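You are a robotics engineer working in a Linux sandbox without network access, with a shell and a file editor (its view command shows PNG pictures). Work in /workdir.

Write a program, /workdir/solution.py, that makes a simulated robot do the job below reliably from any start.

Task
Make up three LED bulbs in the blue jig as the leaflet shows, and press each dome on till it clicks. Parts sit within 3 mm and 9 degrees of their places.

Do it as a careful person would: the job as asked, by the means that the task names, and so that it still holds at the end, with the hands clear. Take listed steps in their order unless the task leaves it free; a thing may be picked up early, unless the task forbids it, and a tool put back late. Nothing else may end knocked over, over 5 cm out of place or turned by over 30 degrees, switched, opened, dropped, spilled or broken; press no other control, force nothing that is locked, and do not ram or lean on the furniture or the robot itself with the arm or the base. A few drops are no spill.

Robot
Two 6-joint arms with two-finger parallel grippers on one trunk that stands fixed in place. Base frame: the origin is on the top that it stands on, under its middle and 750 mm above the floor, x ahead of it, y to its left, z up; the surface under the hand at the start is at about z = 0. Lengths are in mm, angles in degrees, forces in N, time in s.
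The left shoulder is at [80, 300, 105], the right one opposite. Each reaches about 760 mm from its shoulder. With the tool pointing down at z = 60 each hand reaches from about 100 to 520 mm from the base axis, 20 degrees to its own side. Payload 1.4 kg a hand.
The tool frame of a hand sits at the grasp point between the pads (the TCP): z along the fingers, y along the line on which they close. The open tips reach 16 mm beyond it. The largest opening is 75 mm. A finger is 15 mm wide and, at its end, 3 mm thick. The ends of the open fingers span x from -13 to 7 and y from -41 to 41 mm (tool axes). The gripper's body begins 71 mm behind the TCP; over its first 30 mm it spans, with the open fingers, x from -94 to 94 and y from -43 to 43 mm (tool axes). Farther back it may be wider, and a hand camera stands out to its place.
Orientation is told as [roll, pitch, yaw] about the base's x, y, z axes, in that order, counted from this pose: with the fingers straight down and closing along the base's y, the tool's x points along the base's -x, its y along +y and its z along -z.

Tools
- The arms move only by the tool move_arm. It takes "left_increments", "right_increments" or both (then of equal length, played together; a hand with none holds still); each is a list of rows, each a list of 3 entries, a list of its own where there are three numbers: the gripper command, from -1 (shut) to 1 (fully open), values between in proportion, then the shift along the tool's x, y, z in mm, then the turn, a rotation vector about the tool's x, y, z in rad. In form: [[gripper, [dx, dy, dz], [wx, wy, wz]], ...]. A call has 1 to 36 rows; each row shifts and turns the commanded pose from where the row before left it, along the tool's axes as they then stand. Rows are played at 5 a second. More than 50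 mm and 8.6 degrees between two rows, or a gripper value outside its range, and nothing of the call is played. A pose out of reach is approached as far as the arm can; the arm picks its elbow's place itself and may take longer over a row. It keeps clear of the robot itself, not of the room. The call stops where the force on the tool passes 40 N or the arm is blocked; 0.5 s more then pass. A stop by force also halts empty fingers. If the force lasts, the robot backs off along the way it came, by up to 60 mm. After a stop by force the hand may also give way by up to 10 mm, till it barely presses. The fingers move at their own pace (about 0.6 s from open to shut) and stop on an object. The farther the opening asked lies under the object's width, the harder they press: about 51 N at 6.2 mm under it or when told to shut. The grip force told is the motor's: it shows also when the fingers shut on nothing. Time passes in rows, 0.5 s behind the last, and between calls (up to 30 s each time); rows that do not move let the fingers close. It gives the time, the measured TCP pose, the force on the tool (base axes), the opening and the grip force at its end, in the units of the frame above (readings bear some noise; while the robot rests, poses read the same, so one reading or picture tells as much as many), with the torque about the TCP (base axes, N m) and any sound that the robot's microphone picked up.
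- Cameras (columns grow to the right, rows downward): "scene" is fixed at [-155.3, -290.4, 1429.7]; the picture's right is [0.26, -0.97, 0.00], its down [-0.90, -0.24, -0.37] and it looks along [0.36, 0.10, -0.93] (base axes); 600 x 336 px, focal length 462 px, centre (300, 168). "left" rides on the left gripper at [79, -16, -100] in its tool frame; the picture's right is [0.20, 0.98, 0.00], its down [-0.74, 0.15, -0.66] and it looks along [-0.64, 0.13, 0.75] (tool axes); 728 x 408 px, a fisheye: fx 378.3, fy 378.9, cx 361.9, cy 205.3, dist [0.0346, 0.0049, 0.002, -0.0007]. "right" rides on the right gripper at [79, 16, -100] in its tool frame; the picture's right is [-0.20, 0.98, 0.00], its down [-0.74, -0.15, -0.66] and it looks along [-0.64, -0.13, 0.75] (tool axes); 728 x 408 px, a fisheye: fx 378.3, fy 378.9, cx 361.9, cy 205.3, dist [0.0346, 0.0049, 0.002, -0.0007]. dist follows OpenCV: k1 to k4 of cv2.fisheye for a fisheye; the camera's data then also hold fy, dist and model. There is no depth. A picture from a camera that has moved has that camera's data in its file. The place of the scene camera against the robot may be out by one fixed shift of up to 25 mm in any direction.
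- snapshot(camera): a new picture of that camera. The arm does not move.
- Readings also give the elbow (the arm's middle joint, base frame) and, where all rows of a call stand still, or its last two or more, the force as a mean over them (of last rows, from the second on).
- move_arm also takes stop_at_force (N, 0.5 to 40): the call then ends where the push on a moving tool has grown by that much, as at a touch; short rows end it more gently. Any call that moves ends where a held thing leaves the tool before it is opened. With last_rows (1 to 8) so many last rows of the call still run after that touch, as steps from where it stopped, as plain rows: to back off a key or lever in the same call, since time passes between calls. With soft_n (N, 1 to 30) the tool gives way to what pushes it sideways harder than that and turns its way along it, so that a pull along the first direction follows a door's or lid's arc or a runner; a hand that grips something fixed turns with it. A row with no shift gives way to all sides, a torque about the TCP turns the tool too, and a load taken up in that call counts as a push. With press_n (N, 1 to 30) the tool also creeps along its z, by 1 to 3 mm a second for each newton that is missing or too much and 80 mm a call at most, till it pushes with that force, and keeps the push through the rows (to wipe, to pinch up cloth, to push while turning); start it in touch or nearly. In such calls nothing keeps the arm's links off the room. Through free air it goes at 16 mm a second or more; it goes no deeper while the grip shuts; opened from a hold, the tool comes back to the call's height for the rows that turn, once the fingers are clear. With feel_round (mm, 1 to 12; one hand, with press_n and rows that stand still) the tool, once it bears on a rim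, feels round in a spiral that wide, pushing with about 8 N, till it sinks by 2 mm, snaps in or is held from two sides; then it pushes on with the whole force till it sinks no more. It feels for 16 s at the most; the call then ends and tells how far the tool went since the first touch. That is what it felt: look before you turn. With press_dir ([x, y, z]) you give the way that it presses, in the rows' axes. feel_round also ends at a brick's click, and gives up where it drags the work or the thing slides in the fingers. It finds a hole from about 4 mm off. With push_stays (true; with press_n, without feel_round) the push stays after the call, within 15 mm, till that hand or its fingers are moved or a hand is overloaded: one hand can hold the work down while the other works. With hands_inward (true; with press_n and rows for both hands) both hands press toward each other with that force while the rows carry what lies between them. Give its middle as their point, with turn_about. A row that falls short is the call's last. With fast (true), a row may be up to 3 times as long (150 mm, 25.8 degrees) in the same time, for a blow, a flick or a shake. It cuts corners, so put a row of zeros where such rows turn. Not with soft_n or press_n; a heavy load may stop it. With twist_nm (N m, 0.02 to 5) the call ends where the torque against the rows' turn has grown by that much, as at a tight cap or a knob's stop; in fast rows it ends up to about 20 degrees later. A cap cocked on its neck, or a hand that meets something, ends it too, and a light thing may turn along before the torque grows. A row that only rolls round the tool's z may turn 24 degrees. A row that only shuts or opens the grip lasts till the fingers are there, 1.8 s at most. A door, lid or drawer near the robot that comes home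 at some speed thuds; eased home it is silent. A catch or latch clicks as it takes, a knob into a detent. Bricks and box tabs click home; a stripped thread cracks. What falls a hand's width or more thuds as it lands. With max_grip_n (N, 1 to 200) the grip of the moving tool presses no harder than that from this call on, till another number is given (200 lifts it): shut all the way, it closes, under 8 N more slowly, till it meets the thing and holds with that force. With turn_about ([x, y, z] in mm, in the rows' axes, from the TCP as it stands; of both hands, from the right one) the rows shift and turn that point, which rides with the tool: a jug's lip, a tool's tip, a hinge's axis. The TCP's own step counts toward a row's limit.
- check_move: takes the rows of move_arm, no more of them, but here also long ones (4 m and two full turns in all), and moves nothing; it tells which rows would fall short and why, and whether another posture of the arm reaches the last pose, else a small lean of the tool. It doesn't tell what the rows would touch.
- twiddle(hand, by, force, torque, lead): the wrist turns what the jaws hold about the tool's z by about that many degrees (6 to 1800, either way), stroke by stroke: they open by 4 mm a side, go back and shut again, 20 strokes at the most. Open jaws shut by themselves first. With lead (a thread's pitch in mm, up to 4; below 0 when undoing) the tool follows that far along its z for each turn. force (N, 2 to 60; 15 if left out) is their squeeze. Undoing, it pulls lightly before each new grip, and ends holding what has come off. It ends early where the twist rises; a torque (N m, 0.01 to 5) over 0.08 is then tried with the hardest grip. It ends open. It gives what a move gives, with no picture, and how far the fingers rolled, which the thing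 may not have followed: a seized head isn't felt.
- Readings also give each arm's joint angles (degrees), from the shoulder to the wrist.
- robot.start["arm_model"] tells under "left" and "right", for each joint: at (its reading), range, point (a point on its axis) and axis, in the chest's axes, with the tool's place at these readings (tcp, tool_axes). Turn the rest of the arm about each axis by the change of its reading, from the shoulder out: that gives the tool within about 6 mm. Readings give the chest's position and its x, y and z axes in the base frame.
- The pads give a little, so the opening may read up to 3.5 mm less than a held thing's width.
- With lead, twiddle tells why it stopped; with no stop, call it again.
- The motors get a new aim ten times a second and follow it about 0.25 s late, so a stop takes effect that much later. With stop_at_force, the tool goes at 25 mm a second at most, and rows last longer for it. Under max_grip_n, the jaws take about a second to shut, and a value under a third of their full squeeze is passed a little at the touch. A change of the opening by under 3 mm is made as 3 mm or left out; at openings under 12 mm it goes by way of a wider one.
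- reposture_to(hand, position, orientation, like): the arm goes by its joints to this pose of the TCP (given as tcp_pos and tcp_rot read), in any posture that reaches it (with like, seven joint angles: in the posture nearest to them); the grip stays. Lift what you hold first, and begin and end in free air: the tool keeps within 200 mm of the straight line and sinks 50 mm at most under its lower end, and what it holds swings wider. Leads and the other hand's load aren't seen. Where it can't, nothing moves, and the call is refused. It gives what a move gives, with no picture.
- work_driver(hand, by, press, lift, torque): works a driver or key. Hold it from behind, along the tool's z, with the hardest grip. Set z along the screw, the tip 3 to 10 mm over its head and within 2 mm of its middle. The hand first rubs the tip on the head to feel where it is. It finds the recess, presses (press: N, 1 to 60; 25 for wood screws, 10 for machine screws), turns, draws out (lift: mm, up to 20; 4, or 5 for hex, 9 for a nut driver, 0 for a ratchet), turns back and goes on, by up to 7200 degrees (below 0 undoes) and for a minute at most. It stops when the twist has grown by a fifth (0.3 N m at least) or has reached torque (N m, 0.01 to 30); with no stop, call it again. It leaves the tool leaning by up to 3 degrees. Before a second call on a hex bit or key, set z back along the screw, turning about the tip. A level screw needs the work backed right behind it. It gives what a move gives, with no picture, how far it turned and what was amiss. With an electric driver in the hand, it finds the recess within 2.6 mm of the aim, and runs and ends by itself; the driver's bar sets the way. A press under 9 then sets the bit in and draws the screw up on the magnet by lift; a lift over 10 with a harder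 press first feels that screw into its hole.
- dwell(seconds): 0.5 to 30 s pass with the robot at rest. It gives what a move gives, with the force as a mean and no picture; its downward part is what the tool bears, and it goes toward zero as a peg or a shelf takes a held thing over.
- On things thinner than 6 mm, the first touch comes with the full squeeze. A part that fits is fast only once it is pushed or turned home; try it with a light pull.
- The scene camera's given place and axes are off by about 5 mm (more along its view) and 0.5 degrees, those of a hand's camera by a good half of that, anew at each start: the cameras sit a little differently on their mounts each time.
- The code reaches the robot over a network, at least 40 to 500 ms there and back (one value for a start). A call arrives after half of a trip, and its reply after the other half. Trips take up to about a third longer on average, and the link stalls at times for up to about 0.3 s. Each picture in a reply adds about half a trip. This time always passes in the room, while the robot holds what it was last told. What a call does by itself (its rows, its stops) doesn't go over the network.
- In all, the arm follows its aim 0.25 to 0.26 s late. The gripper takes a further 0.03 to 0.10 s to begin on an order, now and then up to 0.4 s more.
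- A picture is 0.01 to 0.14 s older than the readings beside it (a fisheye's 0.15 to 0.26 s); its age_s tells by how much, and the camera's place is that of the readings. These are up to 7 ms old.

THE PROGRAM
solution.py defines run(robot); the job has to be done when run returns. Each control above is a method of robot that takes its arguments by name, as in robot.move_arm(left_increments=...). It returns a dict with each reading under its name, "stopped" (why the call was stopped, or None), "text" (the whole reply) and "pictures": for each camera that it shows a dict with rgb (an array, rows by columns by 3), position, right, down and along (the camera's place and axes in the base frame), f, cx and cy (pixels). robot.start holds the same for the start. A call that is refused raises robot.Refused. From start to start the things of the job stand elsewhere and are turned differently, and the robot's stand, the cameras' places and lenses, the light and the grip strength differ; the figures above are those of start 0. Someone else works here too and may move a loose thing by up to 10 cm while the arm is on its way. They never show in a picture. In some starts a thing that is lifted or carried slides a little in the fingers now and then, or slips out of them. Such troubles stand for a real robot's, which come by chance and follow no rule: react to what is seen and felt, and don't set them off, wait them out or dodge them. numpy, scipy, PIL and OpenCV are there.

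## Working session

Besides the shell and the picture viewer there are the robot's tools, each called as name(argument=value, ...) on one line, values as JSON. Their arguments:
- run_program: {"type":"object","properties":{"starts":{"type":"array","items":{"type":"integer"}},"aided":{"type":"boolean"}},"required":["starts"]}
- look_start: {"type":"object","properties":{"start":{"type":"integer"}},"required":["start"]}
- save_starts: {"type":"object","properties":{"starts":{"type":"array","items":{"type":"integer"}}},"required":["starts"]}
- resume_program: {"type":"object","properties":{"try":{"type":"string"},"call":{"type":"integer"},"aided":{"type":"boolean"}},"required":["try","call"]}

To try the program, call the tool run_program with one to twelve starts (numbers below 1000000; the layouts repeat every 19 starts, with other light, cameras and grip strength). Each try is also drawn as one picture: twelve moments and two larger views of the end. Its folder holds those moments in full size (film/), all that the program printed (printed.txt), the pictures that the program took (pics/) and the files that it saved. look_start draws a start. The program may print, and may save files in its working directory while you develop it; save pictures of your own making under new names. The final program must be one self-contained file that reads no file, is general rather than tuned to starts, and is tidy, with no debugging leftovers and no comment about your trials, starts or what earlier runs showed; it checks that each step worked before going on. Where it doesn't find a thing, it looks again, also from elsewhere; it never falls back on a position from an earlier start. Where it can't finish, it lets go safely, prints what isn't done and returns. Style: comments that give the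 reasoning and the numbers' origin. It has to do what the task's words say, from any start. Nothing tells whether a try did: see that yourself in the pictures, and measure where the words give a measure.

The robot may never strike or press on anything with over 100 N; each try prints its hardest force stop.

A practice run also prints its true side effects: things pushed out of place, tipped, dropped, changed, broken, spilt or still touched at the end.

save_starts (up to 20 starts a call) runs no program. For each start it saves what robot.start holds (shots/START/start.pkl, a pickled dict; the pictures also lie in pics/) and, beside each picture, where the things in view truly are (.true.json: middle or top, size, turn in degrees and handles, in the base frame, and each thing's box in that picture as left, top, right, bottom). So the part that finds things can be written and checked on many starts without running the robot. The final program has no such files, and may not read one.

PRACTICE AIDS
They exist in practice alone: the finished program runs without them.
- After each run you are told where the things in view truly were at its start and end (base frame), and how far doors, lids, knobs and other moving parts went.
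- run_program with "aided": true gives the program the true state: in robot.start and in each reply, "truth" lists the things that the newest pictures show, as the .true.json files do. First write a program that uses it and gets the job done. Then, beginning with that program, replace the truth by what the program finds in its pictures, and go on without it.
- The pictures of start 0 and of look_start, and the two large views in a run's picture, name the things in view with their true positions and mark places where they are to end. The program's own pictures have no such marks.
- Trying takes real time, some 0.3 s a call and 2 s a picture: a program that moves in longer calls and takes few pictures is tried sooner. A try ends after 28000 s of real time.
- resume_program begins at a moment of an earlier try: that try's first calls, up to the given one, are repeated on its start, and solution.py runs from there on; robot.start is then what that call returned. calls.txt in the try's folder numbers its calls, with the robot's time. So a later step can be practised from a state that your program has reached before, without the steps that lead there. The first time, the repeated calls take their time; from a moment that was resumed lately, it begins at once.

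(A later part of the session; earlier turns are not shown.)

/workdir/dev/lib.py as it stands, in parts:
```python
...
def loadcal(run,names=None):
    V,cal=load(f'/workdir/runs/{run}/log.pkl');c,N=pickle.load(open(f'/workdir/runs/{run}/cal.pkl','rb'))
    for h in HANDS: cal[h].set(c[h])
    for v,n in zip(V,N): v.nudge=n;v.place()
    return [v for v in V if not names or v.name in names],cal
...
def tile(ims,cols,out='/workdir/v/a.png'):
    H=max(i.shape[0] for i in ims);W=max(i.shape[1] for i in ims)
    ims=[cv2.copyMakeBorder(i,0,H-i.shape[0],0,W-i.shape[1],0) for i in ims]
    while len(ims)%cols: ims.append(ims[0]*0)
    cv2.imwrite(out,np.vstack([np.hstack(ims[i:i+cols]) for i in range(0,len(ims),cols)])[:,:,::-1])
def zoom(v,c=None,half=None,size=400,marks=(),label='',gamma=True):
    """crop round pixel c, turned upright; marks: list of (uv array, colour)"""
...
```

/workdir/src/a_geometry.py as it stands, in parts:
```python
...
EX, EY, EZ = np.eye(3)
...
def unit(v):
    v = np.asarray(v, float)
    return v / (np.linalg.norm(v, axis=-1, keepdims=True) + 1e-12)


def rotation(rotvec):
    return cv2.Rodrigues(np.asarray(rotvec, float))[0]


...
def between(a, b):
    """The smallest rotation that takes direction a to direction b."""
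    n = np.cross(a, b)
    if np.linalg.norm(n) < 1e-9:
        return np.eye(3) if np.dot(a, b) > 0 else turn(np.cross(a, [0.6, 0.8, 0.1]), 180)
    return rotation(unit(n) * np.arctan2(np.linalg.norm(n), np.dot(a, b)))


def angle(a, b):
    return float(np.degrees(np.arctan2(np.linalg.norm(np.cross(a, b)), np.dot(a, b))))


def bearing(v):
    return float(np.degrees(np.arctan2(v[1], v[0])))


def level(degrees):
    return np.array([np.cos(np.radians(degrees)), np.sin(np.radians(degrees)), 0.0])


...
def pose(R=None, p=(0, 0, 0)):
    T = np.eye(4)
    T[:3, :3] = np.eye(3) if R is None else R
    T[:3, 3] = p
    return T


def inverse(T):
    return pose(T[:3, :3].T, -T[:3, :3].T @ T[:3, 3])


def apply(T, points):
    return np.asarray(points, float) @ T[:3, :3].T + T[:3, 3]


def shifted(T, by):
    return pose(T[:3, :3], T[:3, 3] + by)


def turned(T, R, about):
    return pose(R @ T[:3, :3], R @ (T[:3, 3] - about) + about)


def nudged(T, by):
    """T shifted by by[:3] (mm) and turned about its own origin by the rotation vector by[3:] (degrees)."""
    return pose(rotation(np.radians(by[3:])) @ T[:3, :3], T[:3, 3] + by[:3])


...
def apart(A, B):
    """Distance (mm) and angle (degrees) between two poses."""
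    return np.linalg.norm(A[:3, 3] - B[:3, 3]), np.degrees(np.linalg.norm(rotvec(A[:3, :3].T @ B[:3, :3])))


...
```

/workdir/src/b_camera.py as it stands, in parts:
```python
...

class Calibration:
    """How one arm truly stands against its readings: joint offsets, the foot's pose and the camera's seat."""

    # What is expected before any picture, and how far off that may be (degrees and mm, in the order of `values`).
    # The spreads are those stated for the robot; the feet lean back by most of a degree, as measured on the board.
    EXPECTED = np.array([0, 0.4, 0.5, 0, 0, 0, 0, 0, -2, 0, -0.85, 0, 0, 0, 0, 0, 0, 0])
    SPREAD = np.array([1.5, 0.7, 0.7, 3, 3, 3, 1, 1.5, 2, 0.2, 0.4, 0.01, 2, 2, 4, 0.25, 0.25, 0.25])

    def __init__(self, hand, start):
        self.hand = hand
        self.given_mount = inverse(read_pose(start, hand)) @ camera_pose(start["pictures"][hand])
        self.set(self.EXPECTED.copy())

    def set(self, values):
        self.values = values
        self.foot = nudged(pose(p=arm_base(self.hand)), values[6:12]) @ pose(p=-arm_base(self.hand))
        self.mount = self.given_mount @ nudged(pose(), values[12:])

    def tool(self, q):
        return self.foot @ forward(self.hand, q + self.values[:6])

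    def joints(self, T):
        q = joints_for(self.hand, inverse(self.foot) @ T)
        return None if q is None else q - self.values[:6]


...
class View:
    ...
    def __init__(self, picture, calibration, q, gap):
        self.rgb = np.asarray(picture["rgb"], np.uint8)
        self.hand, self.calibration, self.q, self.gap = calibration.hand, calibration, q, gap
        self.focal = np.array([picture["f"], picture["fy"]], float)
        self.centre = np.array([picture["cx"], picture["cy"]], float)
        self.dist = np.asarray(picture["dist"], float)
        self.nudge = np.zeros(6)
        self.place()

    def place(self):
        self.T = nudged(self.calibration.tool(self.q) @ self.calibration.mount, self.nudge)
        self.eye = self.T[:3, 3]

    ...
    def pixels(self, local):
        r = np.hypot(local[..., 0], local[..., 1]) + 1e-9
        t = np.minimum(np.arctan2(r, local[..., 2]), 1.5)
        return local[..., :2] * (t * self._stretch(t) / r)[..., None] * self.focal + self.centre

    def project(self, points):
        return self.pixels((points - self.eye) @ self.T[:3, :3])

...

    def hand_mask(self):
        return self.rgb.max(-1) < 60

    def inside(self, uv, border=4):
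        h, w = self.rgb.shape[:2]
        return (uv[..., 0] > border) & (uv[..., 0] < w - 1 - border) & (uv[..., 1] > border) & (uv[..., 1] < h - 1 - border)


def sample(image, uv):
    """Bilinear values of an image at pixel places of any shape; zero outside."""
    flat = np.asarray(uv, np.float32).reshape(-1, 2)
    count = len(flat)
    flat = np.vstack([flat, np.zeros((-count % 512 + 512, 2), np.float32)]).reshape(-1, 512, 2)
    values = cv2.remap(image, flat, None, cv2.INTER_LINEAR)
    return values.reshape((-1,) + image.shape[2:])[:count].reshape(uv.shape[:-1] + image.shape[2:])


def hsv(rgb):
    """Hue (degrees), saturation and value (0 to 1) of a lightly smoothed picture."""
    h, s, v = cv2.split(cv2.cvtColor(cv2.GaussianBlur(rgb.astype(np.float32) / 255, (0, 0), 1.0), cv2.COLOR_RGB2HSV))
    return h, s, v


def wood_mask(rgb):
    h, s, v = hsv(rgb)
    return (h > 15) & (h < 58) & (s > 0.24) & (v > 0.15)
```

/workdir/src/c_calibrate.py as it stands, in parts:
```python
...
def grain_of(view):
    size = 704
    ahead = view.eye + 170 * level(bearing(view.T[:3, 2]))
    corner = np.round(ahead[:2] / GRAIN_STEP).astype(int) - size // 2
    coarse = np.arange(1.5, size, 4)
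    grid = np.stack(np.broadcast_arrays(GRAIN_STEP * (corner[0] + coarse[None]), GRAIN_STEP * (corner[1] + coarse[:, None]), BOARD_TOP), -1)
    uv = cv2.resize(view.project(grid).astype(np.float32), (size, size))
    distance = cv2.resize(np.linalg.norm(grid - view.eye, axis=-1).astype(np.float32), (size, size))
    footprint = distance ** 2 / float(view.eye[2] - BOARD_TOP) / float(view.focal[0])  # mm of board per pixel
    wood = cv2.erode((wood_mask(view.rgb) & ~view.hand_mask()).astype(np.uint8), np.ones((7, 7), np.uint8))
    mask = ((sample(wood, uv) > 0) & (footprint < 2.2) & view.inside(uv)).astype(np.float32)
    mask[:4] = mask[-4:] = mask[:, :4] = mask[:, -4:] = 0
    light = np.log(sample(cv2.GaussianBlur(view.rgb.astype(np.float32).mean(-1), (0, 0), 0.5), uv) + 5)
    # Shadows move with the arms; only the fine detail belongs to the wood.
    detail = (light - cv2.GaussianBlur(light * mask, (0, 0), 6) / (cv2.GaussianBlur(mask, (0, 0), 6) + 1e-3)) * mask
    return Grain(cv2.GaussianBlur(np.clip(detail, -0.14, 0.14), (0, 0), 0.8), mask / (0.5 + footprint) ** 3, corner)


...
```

View /workdir/v/a.png

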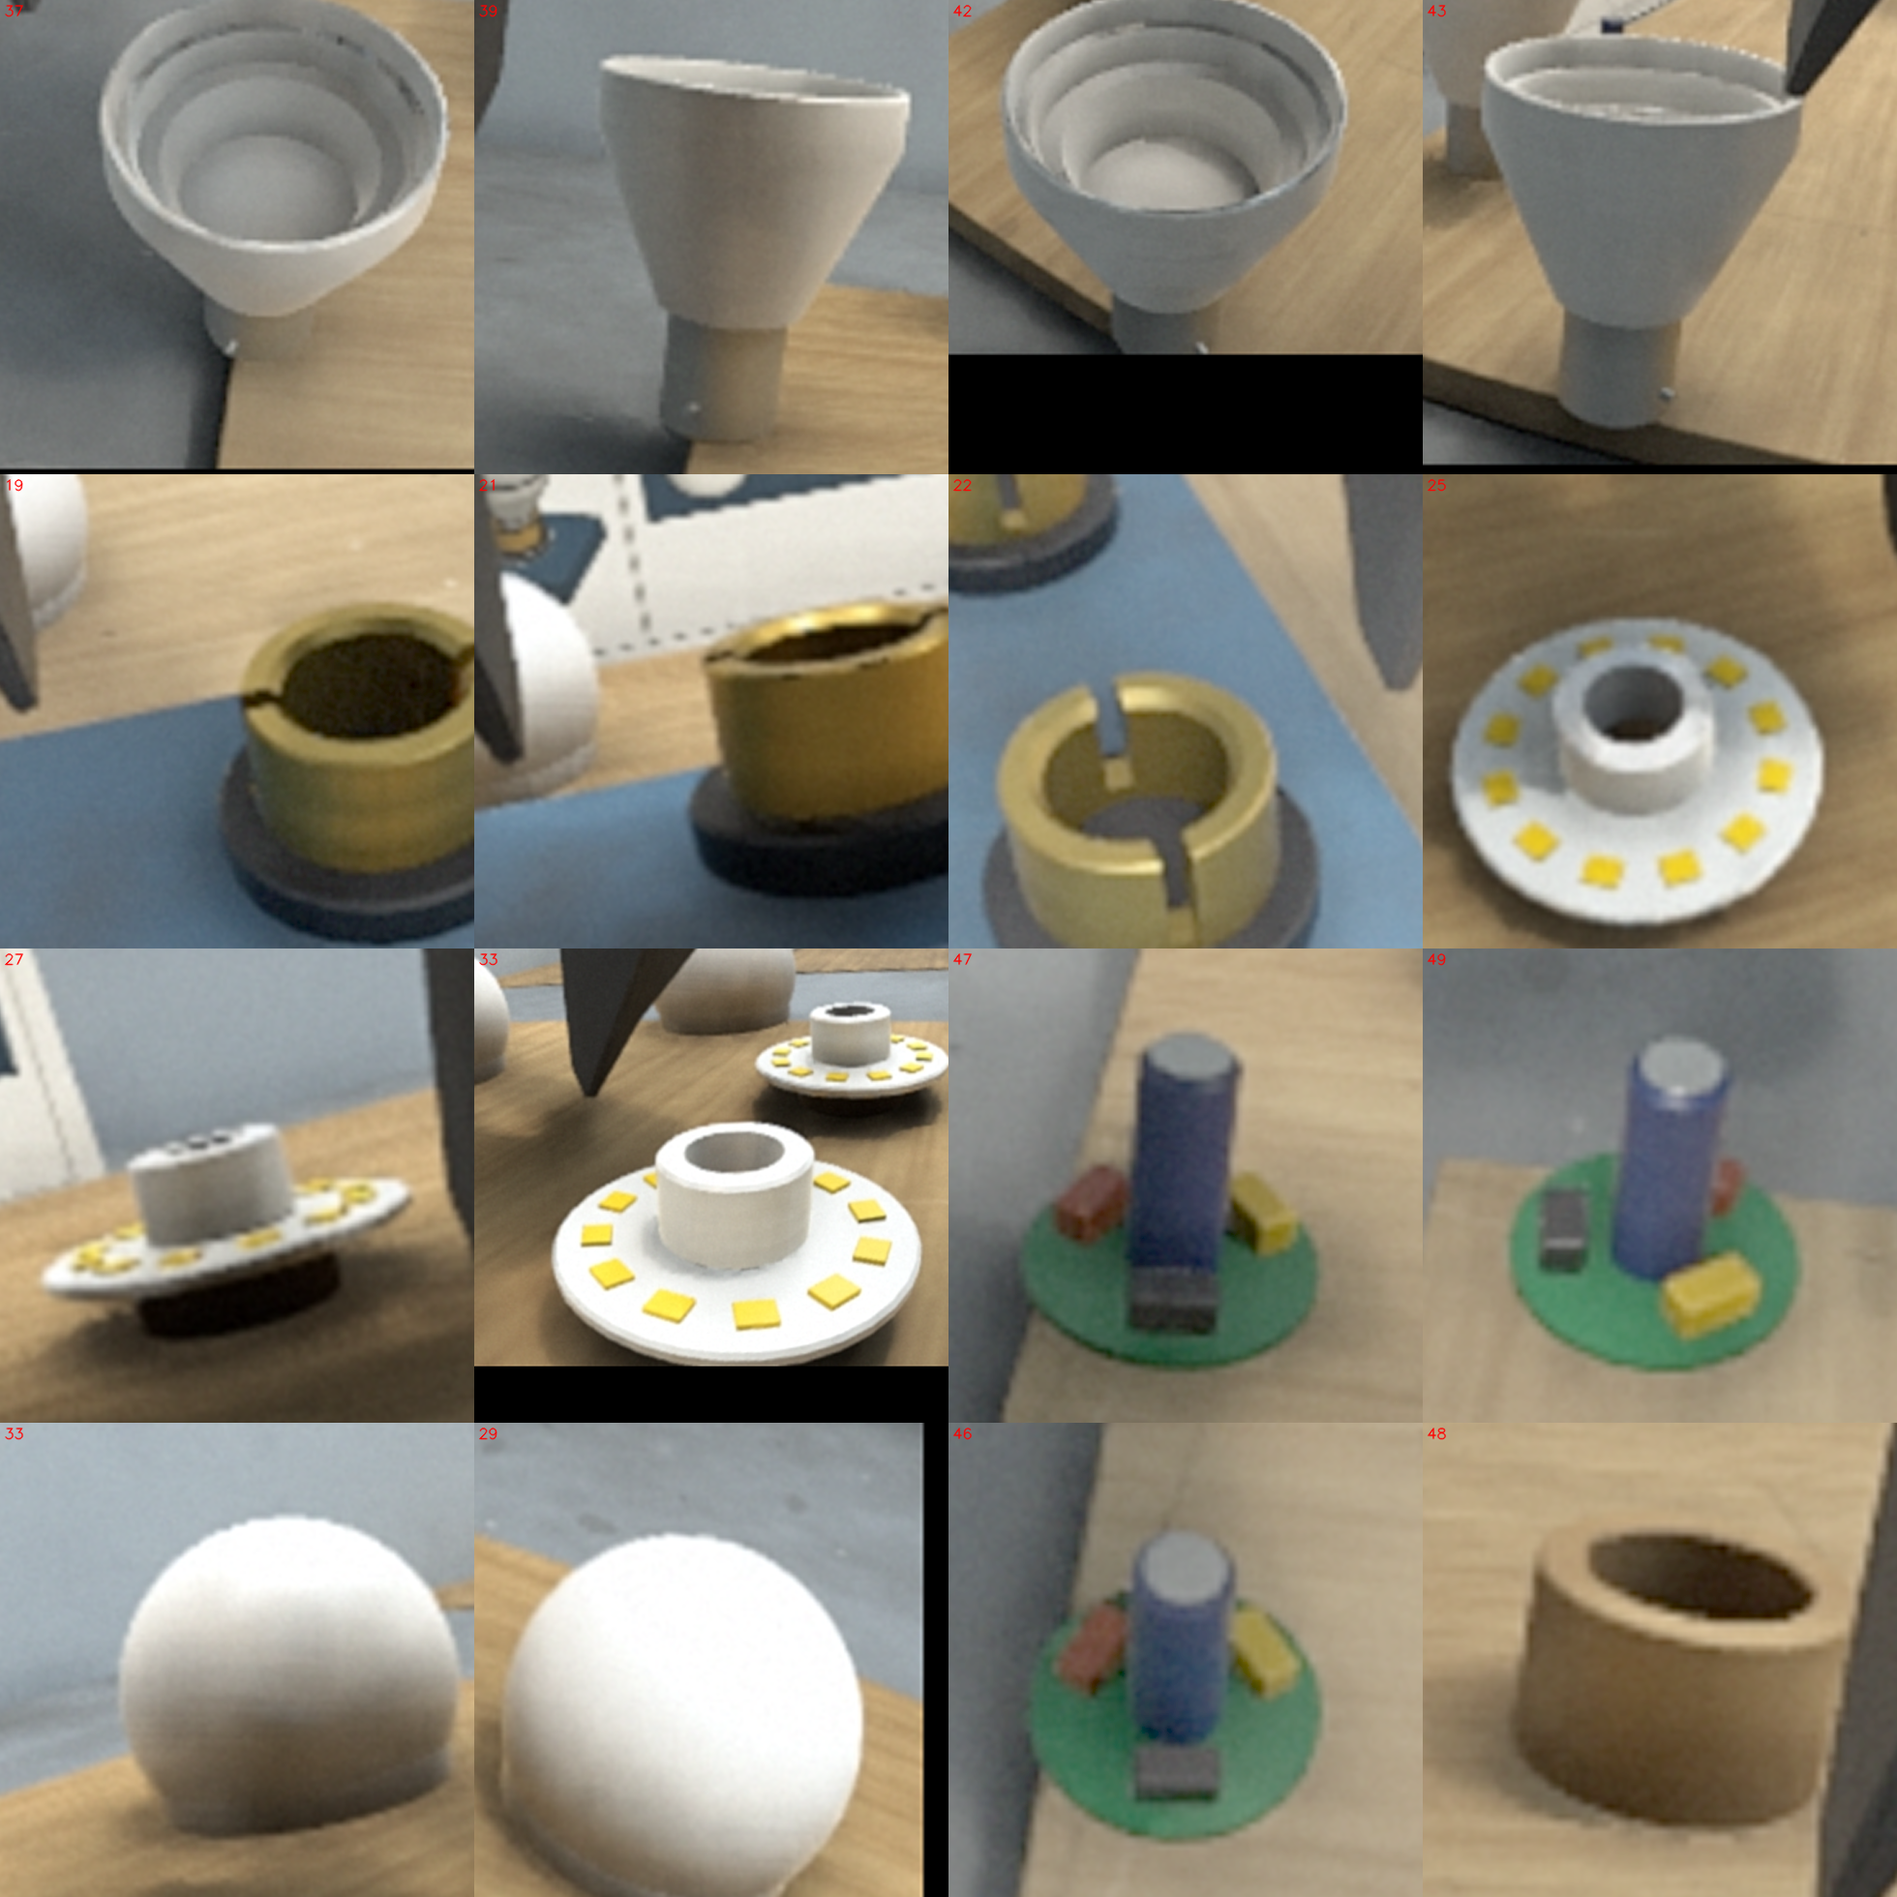

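```bash
cd /workdir; cat > src/d_shapes.py <<'EOF'
# ------------------------------------------------------------------ shapes

class Shape:
    """A turned part. Its outline runs from the axis at the bottom round the outside to the axis at the top."""

    CELL = 0.25  # mm per cell of the table of distances
    MARGIN = 30  # mm round the part that the table covers

    def __init__(self, name, outline, rings, walls, ball=None):
        """`rings` are the corners that show as edges, `walls` the sides that show in silhouette, `ball` (height, radius)."""
        self.name, self.outline, self.rings, self.walls, self.ball = name, np.array(outline, float), rings, walls, ball
        self.radius, self.height = self.outline.max(0)
        if ball:
            self.radius, self.height = ball[1], sum(ball)
        cells = np.zeros((int((self.height + 2 * self.MARGIN) / self.CELL), int((self.radius + self.MARGIN) / self.CELL)), np.uint8)
        cv2.fillPoly(cells, [np.round((self.outline + [0, self.MARGIN]) / self.CELL).astype(np.int32)], 1)
        if ball:
            cv2.circle(cells, (0, round((ball[0] + self.MARGIN) / self.CELL)), round(ball[1] / self.CELL), 1, -1)
            cells[:round(self.MARGIN / self.CELL)] = 0
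        self.table = self.CELL * (ndimage.distance_transform_edt(1 - cells) - ndimage.distance_transform_edt(cells))

    def distance(self, local):
        """Signed distance to the surface, and at least MARGIN where it is more."""
        row = np.clip((local[..., 2] + self.MARGIN) / self.CELL + 0.5, 0, self.table.shape[0] - 1)
        column = np.minimum(np.hypot(local[..., 0], local[..., 1]) / self.CELL + 0.5, self.table.shape[1] - 1)
        return self.table[row.astype(int), column.astype(int)]

    def hides(self, points, eye):
        """Which points the part hides from the eye (both in its own frame)."""
        rays = unit(eye - points)
        nearest = np.sum(([0, 0, self.height / 2] - points) * rays, -1)
        half = np.hypot(self.radius, self.height / 2)
        along = np.maximum(nearest[:, None] + np.arange(-half, half, 1.5), 1.0)
        return (self.distance(points[:, None] + along[..., None] * rays[:, None]) < -0.45).any(1)

    def contour(self, eye, spacing):
        """Points and tangents of the edges that the eye sees (in the part's frame), about `spacing` mm apart."""
        points, tangents = [], []

        def circle(centre, radius, R=np.eye(3)):
            a = np.linspace(0, 2 * np.pi, max(int(2 * np.pi * radius / spacing), 12), endpoint=False)
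            points.append(centre + radius * np.c_[np.cos(a), np.sin(a), 0 * a] @ R.T)
            tangents.append(np.c_[-np.sin(a), np.cos(a), 0 * a] @ R.T)

        for r, z in self.outline[self.rings]:
            circle(z * EZ, r)
        for k in self.walls:
            (r0, z0), (r1, z1) = self.outline[k:k + 2]
            cos = (r0 + (r1 - r0) / (z1 - z0) * (eye[2] - z0)) / (np.hypot(eye[0], eye[1]) + 1e-9)
            for side in (1, -1) if abs(cos) < 1 else ():
                out = level(bearing(eye) + side * np.degrees(np.arccos(cos)))
                a, b = r0 * out + z0 * EZ, r1 * out + z1 * EZ
                points.append(np.linspace(a, b, int(np.linalg.norm(b - a) / spacing) + 3)[1:-1])
                tangents.append(np.tile(unit(b - a), (len(points[-1]), 1)))
        if self.ball:
            sight = eye - self.ball[0] * EZ
            sine = min(self.ball[1] / np.linalg.norm(sight), 0.99)
            circle(self.ball[0] * EZ + sight * sine ** 2, self.ball[1] * np.sqrt(1 - sine ** 2), between(EZ, unit(sight)))
        points, tangents = np.vstack(points), np.vstack(tangents)
        seen = ~self.hides(points, eye) & (self.distance(points) < 0.6)
        return points[seen], tangents[seen]


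class Thing:
    """A shape at a pose."""

    def __init__(self, shape, T):
        self.shape, self.T = shape, T

    @property
    def axis(self):
        return self.T[:3, 2]

    @property
    def tilt(self):
        return angle(self.axis, EZ)

    @property
    def middle(self):
        return self.at(self.shape.height / 2)

    def at(self, height):
        return self.T[:3, 3] + height * self.axis

    def distance(self, points):
        return self.shape.distance(apply(inverse(self.T), points))

    def hides(self, points, eye):
        back = inverse(self.T)
        return self.shape.hides(apply(back, points), apply(back, eye))

    def contour(self, view):
        spacing = 4.0 * np.linalg.norm(self.T[:3, 3] - view.eye) / view.focal[0]  # a point every four pixels
        points, tangents = self.shape.contour(apply(inverse(self.T), view.eye), spacing)
        return apply(self.T, points), tangents @ self.T[:3, :3].T


# ------------------------------------------------------------ edge fitting

class Trace:
    """A thing's edges as one picture should show them."""

    def __init__(self, thing, view, others):
        points, tangents = thing.contour(view)
        uv = view.project(points)
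        seen = view.inside(uv) & (sample(view.hand_mask(), uv) == 0)
        for other in others:
            if np.any(seen) and angle(other.middle - view.eye, thing.middle - view.eye) < 45:
                seen[seen] = ~other.hides(points[seen], view.eye)
        self.view, self.share, self.points, self.uv = view, np.mean(seen) if len(seen) else 0.0, points[seen], uv[seen]
        along = unit(view.project(self.points + 0.1 * tangents[seen]) - self.uv)
        self.across = np.c_[-along[:, 1], along[:, 0]]
        # How many pixels each edge moves across itself when the thing is nudged.
        shift = np.stack([np.sum((view.project(self.points + 0.1 * e) - self.uv) * self.across, 1) / 0.1 for e in np.eye(3)], 1)
        self.slopes = np.c_[shift, np.radians(np.cross(self.points - thing.middle, shift))]

    def strength(self, offsets):
        """Contrast of like-running edges at these pixel offsets across each edge, from 0 (none) toward 1."""
        steep = sample(self.view.steepness(), self.uv[:, None] + offsets[..., None] * self.across[:, None])
        x, y = self.across.T
        contrast = np.sqrt(np.maximum(steep[..., 0] * (x * x - y * y)[:, None] + steep[..., 1] * (2 * x * y)[:, None], 0))
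        return contrast / (contrast + 0.05 * (40 + steep[:, steep.shape[1] // 2, 2:]))

    def edges(self, reach):
        """Offset of the likeliest edge within `reach` pixels of each point, and its strength."""
        offsets = np.arange(-np.ceil(reach) - 1, np.ceil(reach) + 2)
        s = self.strength(offsets[None])
        peaks = np.where((s[:, 1:-1] >= s[:, :-2]) & (s[:, 1:-1] > s[:, 2:]), s[:, 1:-1], 0)
        k, n = np.argmax(peaks ** 2 * np.exp(-(offsets[1:-1] / reach) ** 2), 1), np.arange(len(s))
        a, b, c = (s[n, k + i] / (1 - s[n, k + i]) for i in range(3))
        return offsets[k + 1] + np.clip((a - c) / (2 * np.minimum(a - 2 * b + c, -1e-9)), -0.5, 0.5), peaks[n, k]


def traces(thing, views, others):
    found = [Trace(thing, view, others) for view in views if view.shows(thing.middle, -40)]
    return [trace for trace in found if len(trace.uv) >= 8]


def move_thing(thing, by):
    thing.T = shifted(turned(thing.T, rotation(np.radians(by[3:])), thing.middle), by[:3])


def fit(thing, views, freedom, others=(), reaches=(6, 4, 3, 2, 1.5)):
    """Moves a thing onto its edges in these views; `freedom` is how far it may be off (three mm, three degrees)."""
    prior, moved = np.maximum(freedom, 1e-3) ** -2.0, np.zeros(6)
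    for reach in reaches:
        found = traces(thing, views, others)
        if not found:
            return
        offsets, strength = np.hstack([trace.edges(reach) for trace in found])
        J, step = np.vstack([trace.slopes for trace in found]), np.zeros(6)
        for _ in range(4):
            weighted = J.T * strength ** 2 / ((reach / 3) ** 2 + (offsets - J @ step) ** 2)
            step = np.linalg.solve(weighted @ J + np.diag(prior), weighted @ offsets - prior * moved)
        move_thing(thing, step)
        moved += step


def support(thing, views, others=()):
    """For each view that shows enough of the thing: the share of its edges that the picture bears out."""
    shares = []
    for trace in traces(thing, views, others):
        if trace.share > 0.4:
            offsets, strength = trace.edges(2)
            shares.append(np.mean(np.clip((strength - 0.25) / 0.25, 0, 1) * (abs(offsets) < 1.2)))
    return shares

EOF
python3 - <<'EOF'
s=open('/workdir/src/b_camera.py').read()
s=s.replace('''        self.nudge = np.zeros(6)
        self.place()
''','''        self.nudge = np.zeros(6)
        self._hand = self._steepness = None
        self.place()
''')
s=s.replace('''    def hand_mask(self):
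        return self.rgb.max(-1) < 60
''','''    def hand_mask(self):
        if self._hand is None:
            self._hand = np.zeros(self.rgb.shape[:2], np.uint8)
            for block in finger_blocks(self.gap):
                edges = np.linspace(block[:, None], block[None], 6).reshape(-1, 3)
                outline = cv2.convexHull(self.pixels(apply(inverse(self.calibration.mount), edges)).astype(np.int32))
                cv2.fillConvexPoly(self._hand, outline, 1)
            self._hand = cv2.dilate(self._hand, cv2.getStructuringElement(cv2.MORPH_ELLIPSE, (13, 13)))
        return self._hand

    def steepness(self):
        """Per pixel: the two terms that give the squared colour slope in any direction, and the brightness around."""
        if self._steepness is None:
            rgb = cv2.GaussianBlur(self.rgb.astype(np.float32), (0, 0), 0.7)
            # Hue counts for more than brightness, which shadows change too.
            tones = rgb @ np.float32([[0.33, 1.0, 0.5], [0.34, 0.0, -1.0], [0.33, -1.0, 0.5]])
            x, y = cv2.Sobel(tones, -1, 1, 0, scale=1 / 8), cv2.Sobel(tones, -1, 0, 1, scale=1 / 8)
            self._steepness = np.dstack([(x * x - y * y).sum(-1), (2 * x * y).sum(-1), cv2.blur(tones[..., 0], (7, 7))])
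        return self._steepness

    def shows(self, point, border=4):
        return bool(self.inside(self.project(point), border))
''')
s=s.replace('''class Calibration:''','''# A finger in slices, from the tip back: z, the x of its two edges, and its thickness (tool axes, mm).
FINGER = np.array([[13.5, -3, 6.5, 2], [-8, -23, 8.5, 5], [-30, -45, 14, 10], [-42, -62, 17, 13], [-56, -92, 21, 17], [-68, -92, 21, 17]])


def finger_blocks(gap):
    """The fingers and their carriages as convex blocks of corners, in tool axes."""
    slices = [[[x, side * (gap / 2 + t), z] for x in (x0, x1) for t in (0, thick)] for side in (1, -1) for z, x0, x1, thick in FINGER]
    blocks = [np.array(slices[k] + slices[k + 1]) for k in range(len(slices) - 1) if k != len(FINGER) - 1]
    return blocks + [np.array([[x, y, z] for x in (-94, 0) for y in (-45, 45) for z in (-48, -80)])]


class Calibration:''')
open('/workdir/src/b_camera.py','w').write(s)
s=open('/workdir/src/c_calibrate.py').read()
s=s.replace("wood_mask(view.rgb) & ~view.hand_mask()","wood_mask(view.rgb) & (view.hand_mask() == 0)")
open('/workdir/src/c_calibrate.py','w').write(s)
EOF
cat > /tmp/a.py <<'EOF'
exec(open('/workdir/dev/lib.py').read())
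ims=[]
for s in(2,13,17):
  V,cal=loadcal(f'006_start{s}',['grip'])
  for v in (V[0],V[1],V[3],V[7]):
    m=v.hand_mask();e=m-cv2.erode(m,np.ones((3,3),np.uint8));v.rgb=v.rgb.copy();v.rgb[e>0]=(255,0,0);ims.append(zoom(v,size=490))
tile(ims,4)
EOF
python3 /tmp/a.py
```

```text
(no output)
```

View /workdir/v/a.png

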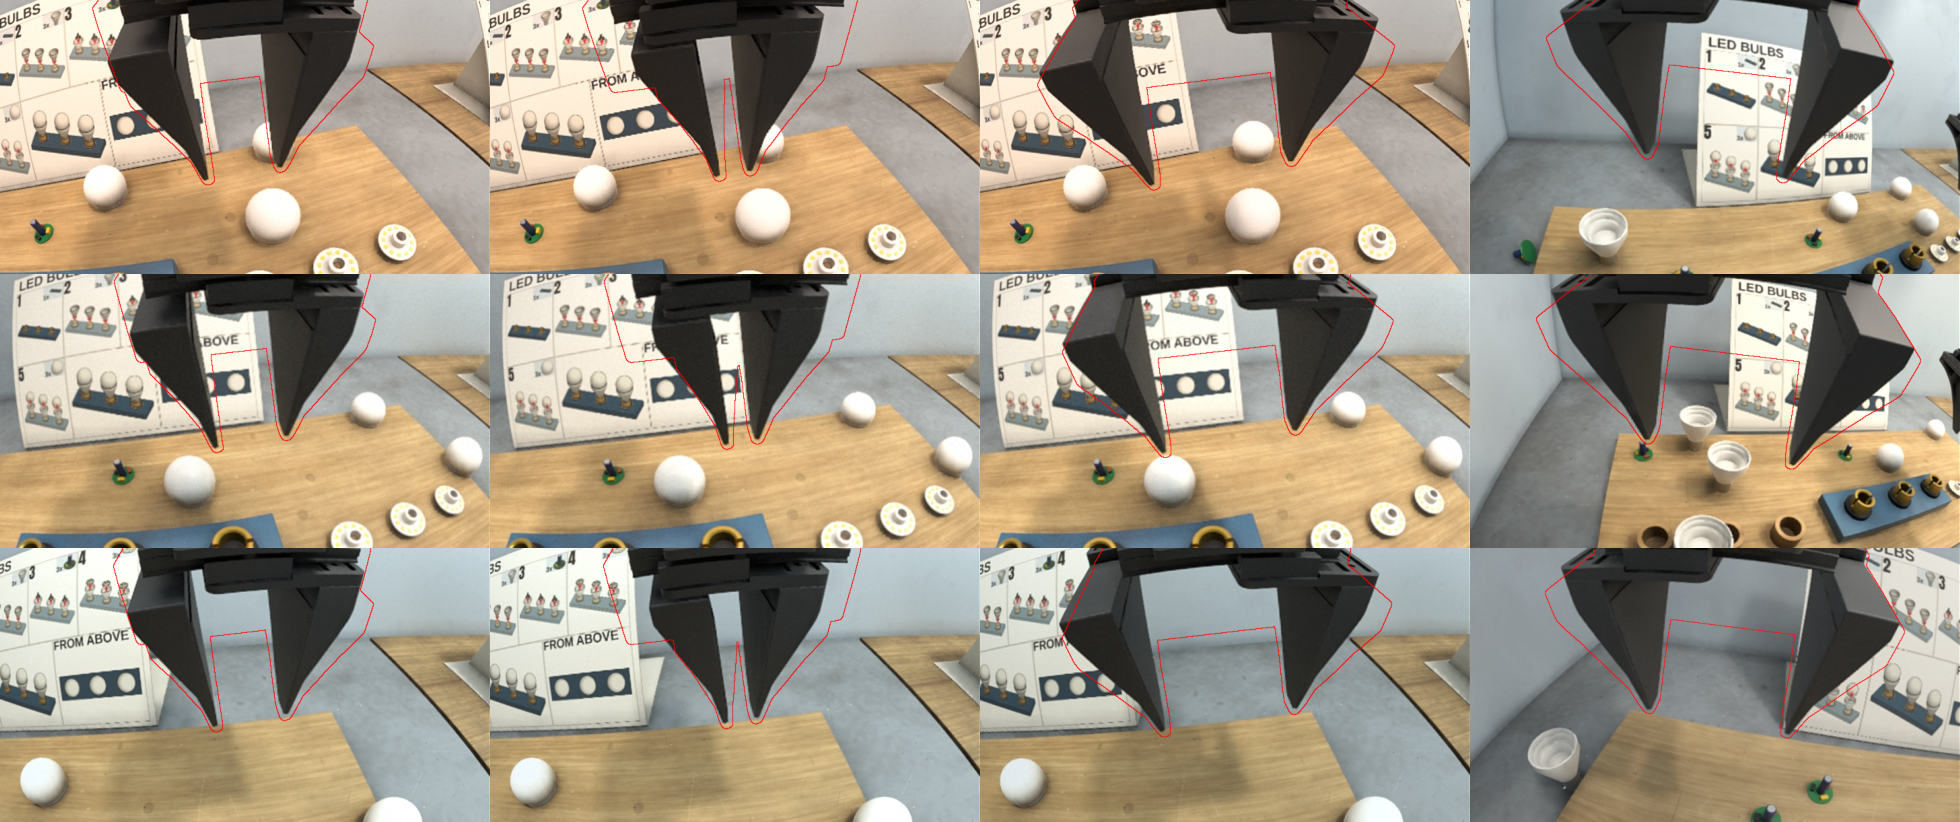

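```bash
cd /workdir; sed -i 's/for z in (-48, -80)\]/for z in (-57, -80)]/; s/        self._hand = self._steepness = None/        self._steepness = None/; s/^        self.eye = self.T\[:3, 3\]$/        self.eye, self._hand = self.T[:3, 3], None/' src/b_camera.py
cat > dev/prof.py <<'EOF'
exec(open('/workdir/dev/lib.py').read())
def refine(shape,items,fixed=(),its=(4,3,2.5,2,1.5,1.5,1.5),zfree=0,sig=1.):
    """items: list of (Thing, views, others); optimises the outline and the things' xy"""
    O0=shape.outline.copy();b0=np.array(shape.ball or (0,0),float);n=len(O0)*2+2;x=np.zeros(n)
    for reach in its:
        N=n+3*len(items);H=np.zeros((N,N));g=np.zeros(N);res=[]
        for m,(t,views,others) in enumerate(items):
            t.shape=shape
            for tr in traces(t,views,others):
                off,s=tr.edges(reach);L=apply(inverse(t.T),tr.points);rz=np.c_[np.hypot(L[:,0],L[:,1]),L[:,2]];sl=tr.slopes[:,:3]@t.T[:3,:3]
                dr=(sl[:,:2]*L[:,:2]).sum(1)/(rz[:,0]+1e-9);dz=sl[:,2];J=np.zeros((len(off),N));J[:,n+3*m:n+3*m+3]=tr.slopes[:,:3];done=np.zeros(len(off),bool);O=shape.outline
                for k in shape.rings:
                    q=np.linalg.norm(rz-O[k],axis=1)<1e-4;J[q,2*k]=dr[q];J[q,2*k+1]=dz[q];done|=q
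                for k in shape.walls:
                    d=O[k+1]-O[k];u=(rz-O[k])@d/(d@d);q=(np.linalg.norm(rz-O[k]-u[:,None]*d,axis=1)<1e-4)&~done&(u>0)&(u<1)
                    J[q,2*k]=(dr*(1-u))[q];J[q,2*k+1]=(dz*(1-u))[q];J[q,2*k+2]=(dr*u)[q];J[q,2*k+3]=(dz*u)[q];done|=q
                if shape.ball: q=~done;J[q,n-2]=dz[q];J[q,n-1]=(sl*unit(L-shape.ball[0]*EZ)).sum(1)[q]
                w=s**2/((reach/3)**2+off**2);H+=J.T*w@J;g+=J.T@(w*off);res+=list(off[s>.4])
        pr=np.r_[np.full(n,sig**-2.),np.tile([.1,.1,.1 if zfree else 1e6],len(items))]
        for k in fixed: pr[k]=1e7
        d=np.linalg.solve(H+np.diag(pr),g-pr*np.r_[x,np.zeros(N-n)])*1.5;x+=d[:n]
        for m,(t,_,_) in enumerate(items): t.T=shifted(t.T,d[n+3*m:n+3*m+3])
        shape=Shape(shape.name,O0+x[:-2].reshape(-1,2),shape.rings,shape.walls,tuple(b0+x[-2:]) if shape.ball else None)
    for t,_,_ in items: t.shape=shape
    print(shape.name,np.round(shape.outline,1).tolist(),shape.ball,'mad',np.median(np.abs(res)),[t.T[:3,3] for t,_,_ in items]);return shape
def near(V,t,d=260): return [v for v in V if np.linalg.norm(v.eye-t.middle)<d and v.shows(t.middle)]
def show(t,v,size=380,others=()):
    tr=Trace(t,v,others);return zoom(v,v.project(t.middle),1.15*np.hypot(t.shape.radius,t.shape.height/2)*378/np.linalg.norm(t.middle-v.eye),size,[(tr.uv,(255,0,0))],getattr(v,'index',''))
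EOF
cat > /tmp/a.py <<'EOF'
exec(open('/workdir/dev/prof.py').read())
V,cal=loadcal('005_start0');ims=[]
for i,v in enumerate(V): v.index=i
def mp(px,py,z): return pose(p=[600-(py-1000),560-px,z])
S=[(Shape('housing',[(0,0),(11,0),(11,20),(13,20),(28,58),(28,66),(26,66),(26,60),(23,60),(22.5,52),(18,52),(16.5,38),(0,38)],[1,3,5,6,8,9,10,11],[1,3,4]),[mp(322,1197,12),mp(433,1110,12)],[37,39,42,43]),
(Shape('holder',[(0,0),(21,0),(21,6),(16,6),(16,26),(14,26),(11.5,24),(11.5,6),(0,6)],[1,2,3,4,6],[1,3]),[mp(843,1297,32),mp(753,1292,32),mp(663,1287,32)],[19,21,22,20]),
(Shape('plate',[(0,0),(22,0),(22,2),(8.5,2),(8.5,12),(5.5,12),(5.5,0.5),(0,.5)],[1,2,3,4,5],[3]),[mp(972,1320,20),mp(1047,1323,20),mp(1122,1327,20)],[25,26,27,28]),
(Shape('driver',[(0,0),(15.5,0),(15.5,1.6),(4.5,1.6),(4.5,27),(0,27)],[1,2,4],[3]),[mp(328,1368,12),mp(668,1368,12),mp(546,1120,12)],[46,47,48,49]),
(Shape('dome',[(0,0),(25,0),(25,4),(0,4)],[1],[1],(16.5,28.5)),[mp(1116,1192,12),mp(793,1178,12)],[33,29,32,31])]
for sh,Ts,vs in S:
    T=[Thing(sh,t) for t in Ts]
    for t in T:
        p=t.T[:3,3].copy();fit(t,near(V,t,330),[9,9,0,0,0,0],reaches=(16,16,12,12,8,6,4,3));print(t.T[:3,3]-p,np.median(support(t,near(V,t))))
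    refine(sh,[(t,near(V,t),()) for t in T],zfree=sh.name=='holder',fixed=[2*4+1] if sh.name=='holder' else [])
    ims+=[show(T[0],V[i]) for i in vs]
tile(ims,4)
EOF
python3 /tmp/a.py
```

```text
[ 6.68 -4.85  0.  ] 0.5671804574131128
[-6.13  3.21  0.  ] 0.46550573422162556
housing [[0.0, 0.0], [10.9, 1.0], [10.9, 20.0], [13.6, 24.0], [27.6, 56.1], [27.7, 65.9], [26.7, 66.7], [26.0, 60.0], [23.4, 60.7], [22.5, 53.1], [18.6, 53.0], [16.2, 39.7], [0.0, 38.0]] None mad 0.3267560929427096 [array([409.34, 233.32,  12.  ]), array([483.46, 130.26,  12.  ])]
[ -9.87 -10.75   0.  ] 0.5961257452976263
[-10.38  -5.88   0.  ] 0.6605816936339121
[-10.9   -1.02   0.  ] 0.6230394641139769
holder [[0.0, 0.0], [21.7, 1.0], [21.9, 7.4], [16.4, 8.9], [16.4, 26.0], [14.0, 26.0], [11.3, 24.7], [11.5, 6.0], [0.0, 6.0]] None mad 0.24852257198498084 [array([ 293.21, -293.78,   31.61]), array([ 297.64, -198.89,   31.66]), array([ 302.08, -103.92,   31.64])]
[-2.22  3.88 -0.  ] 0.740421231499466
[-2.75  4.06 -0.  ] 0.7330123042014122
[-2.29  4.28 -0.  ] 0.7425541187808931
plate [[0.0, 0.0], [22.0, 1.4], [22.0, 1.4], [8.8, 2.1], [9.0, 11.6], [5.5, 11.9], [5.5, 0.5], [0.0, 0.5]] None mad 0.23165401850189207 [array([ 277.83, -408.17,   20.  ]), array([ 274.38, -483.08,   20.  ]), array([ 270.78, -557.86,   20.  ])]
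[0.65 0.79 0.  ] 0.772876031683977
[-0.58 -1.29  0.  ] 0.9191033138401559
[-1.03  0.07  0.  ] 0.9803921568627451
driver [[0.0, 0.0], [15.7, 1.1], [15.7, 1.1], [5.2, 1.6], [4.4, 27.4], [0.0, 27.0]] None mad 0.4262662119612696 [array([232.56, 232.84,  12.  ]), array([ 231.34, -109.39,   12.  ]), array([479.14,  14.29,  12.  ])]
[-4.67 -0.48  0.  ] 0.5153658594615607
[-9.29 -1.36  0.  ] 0.6681720585181198
dome [[0.0, 0.0], [25.1, 0.3], [24.3, 3.8], [0.0, 4.0]] (np.float64(18.21125654346195), np.float64(28.435667351188485)) mad 0.17564819367421192 [array([ 402.61, -555.95,   12.  ]), array([ 412.12, -234.31,   12.  ])]
```

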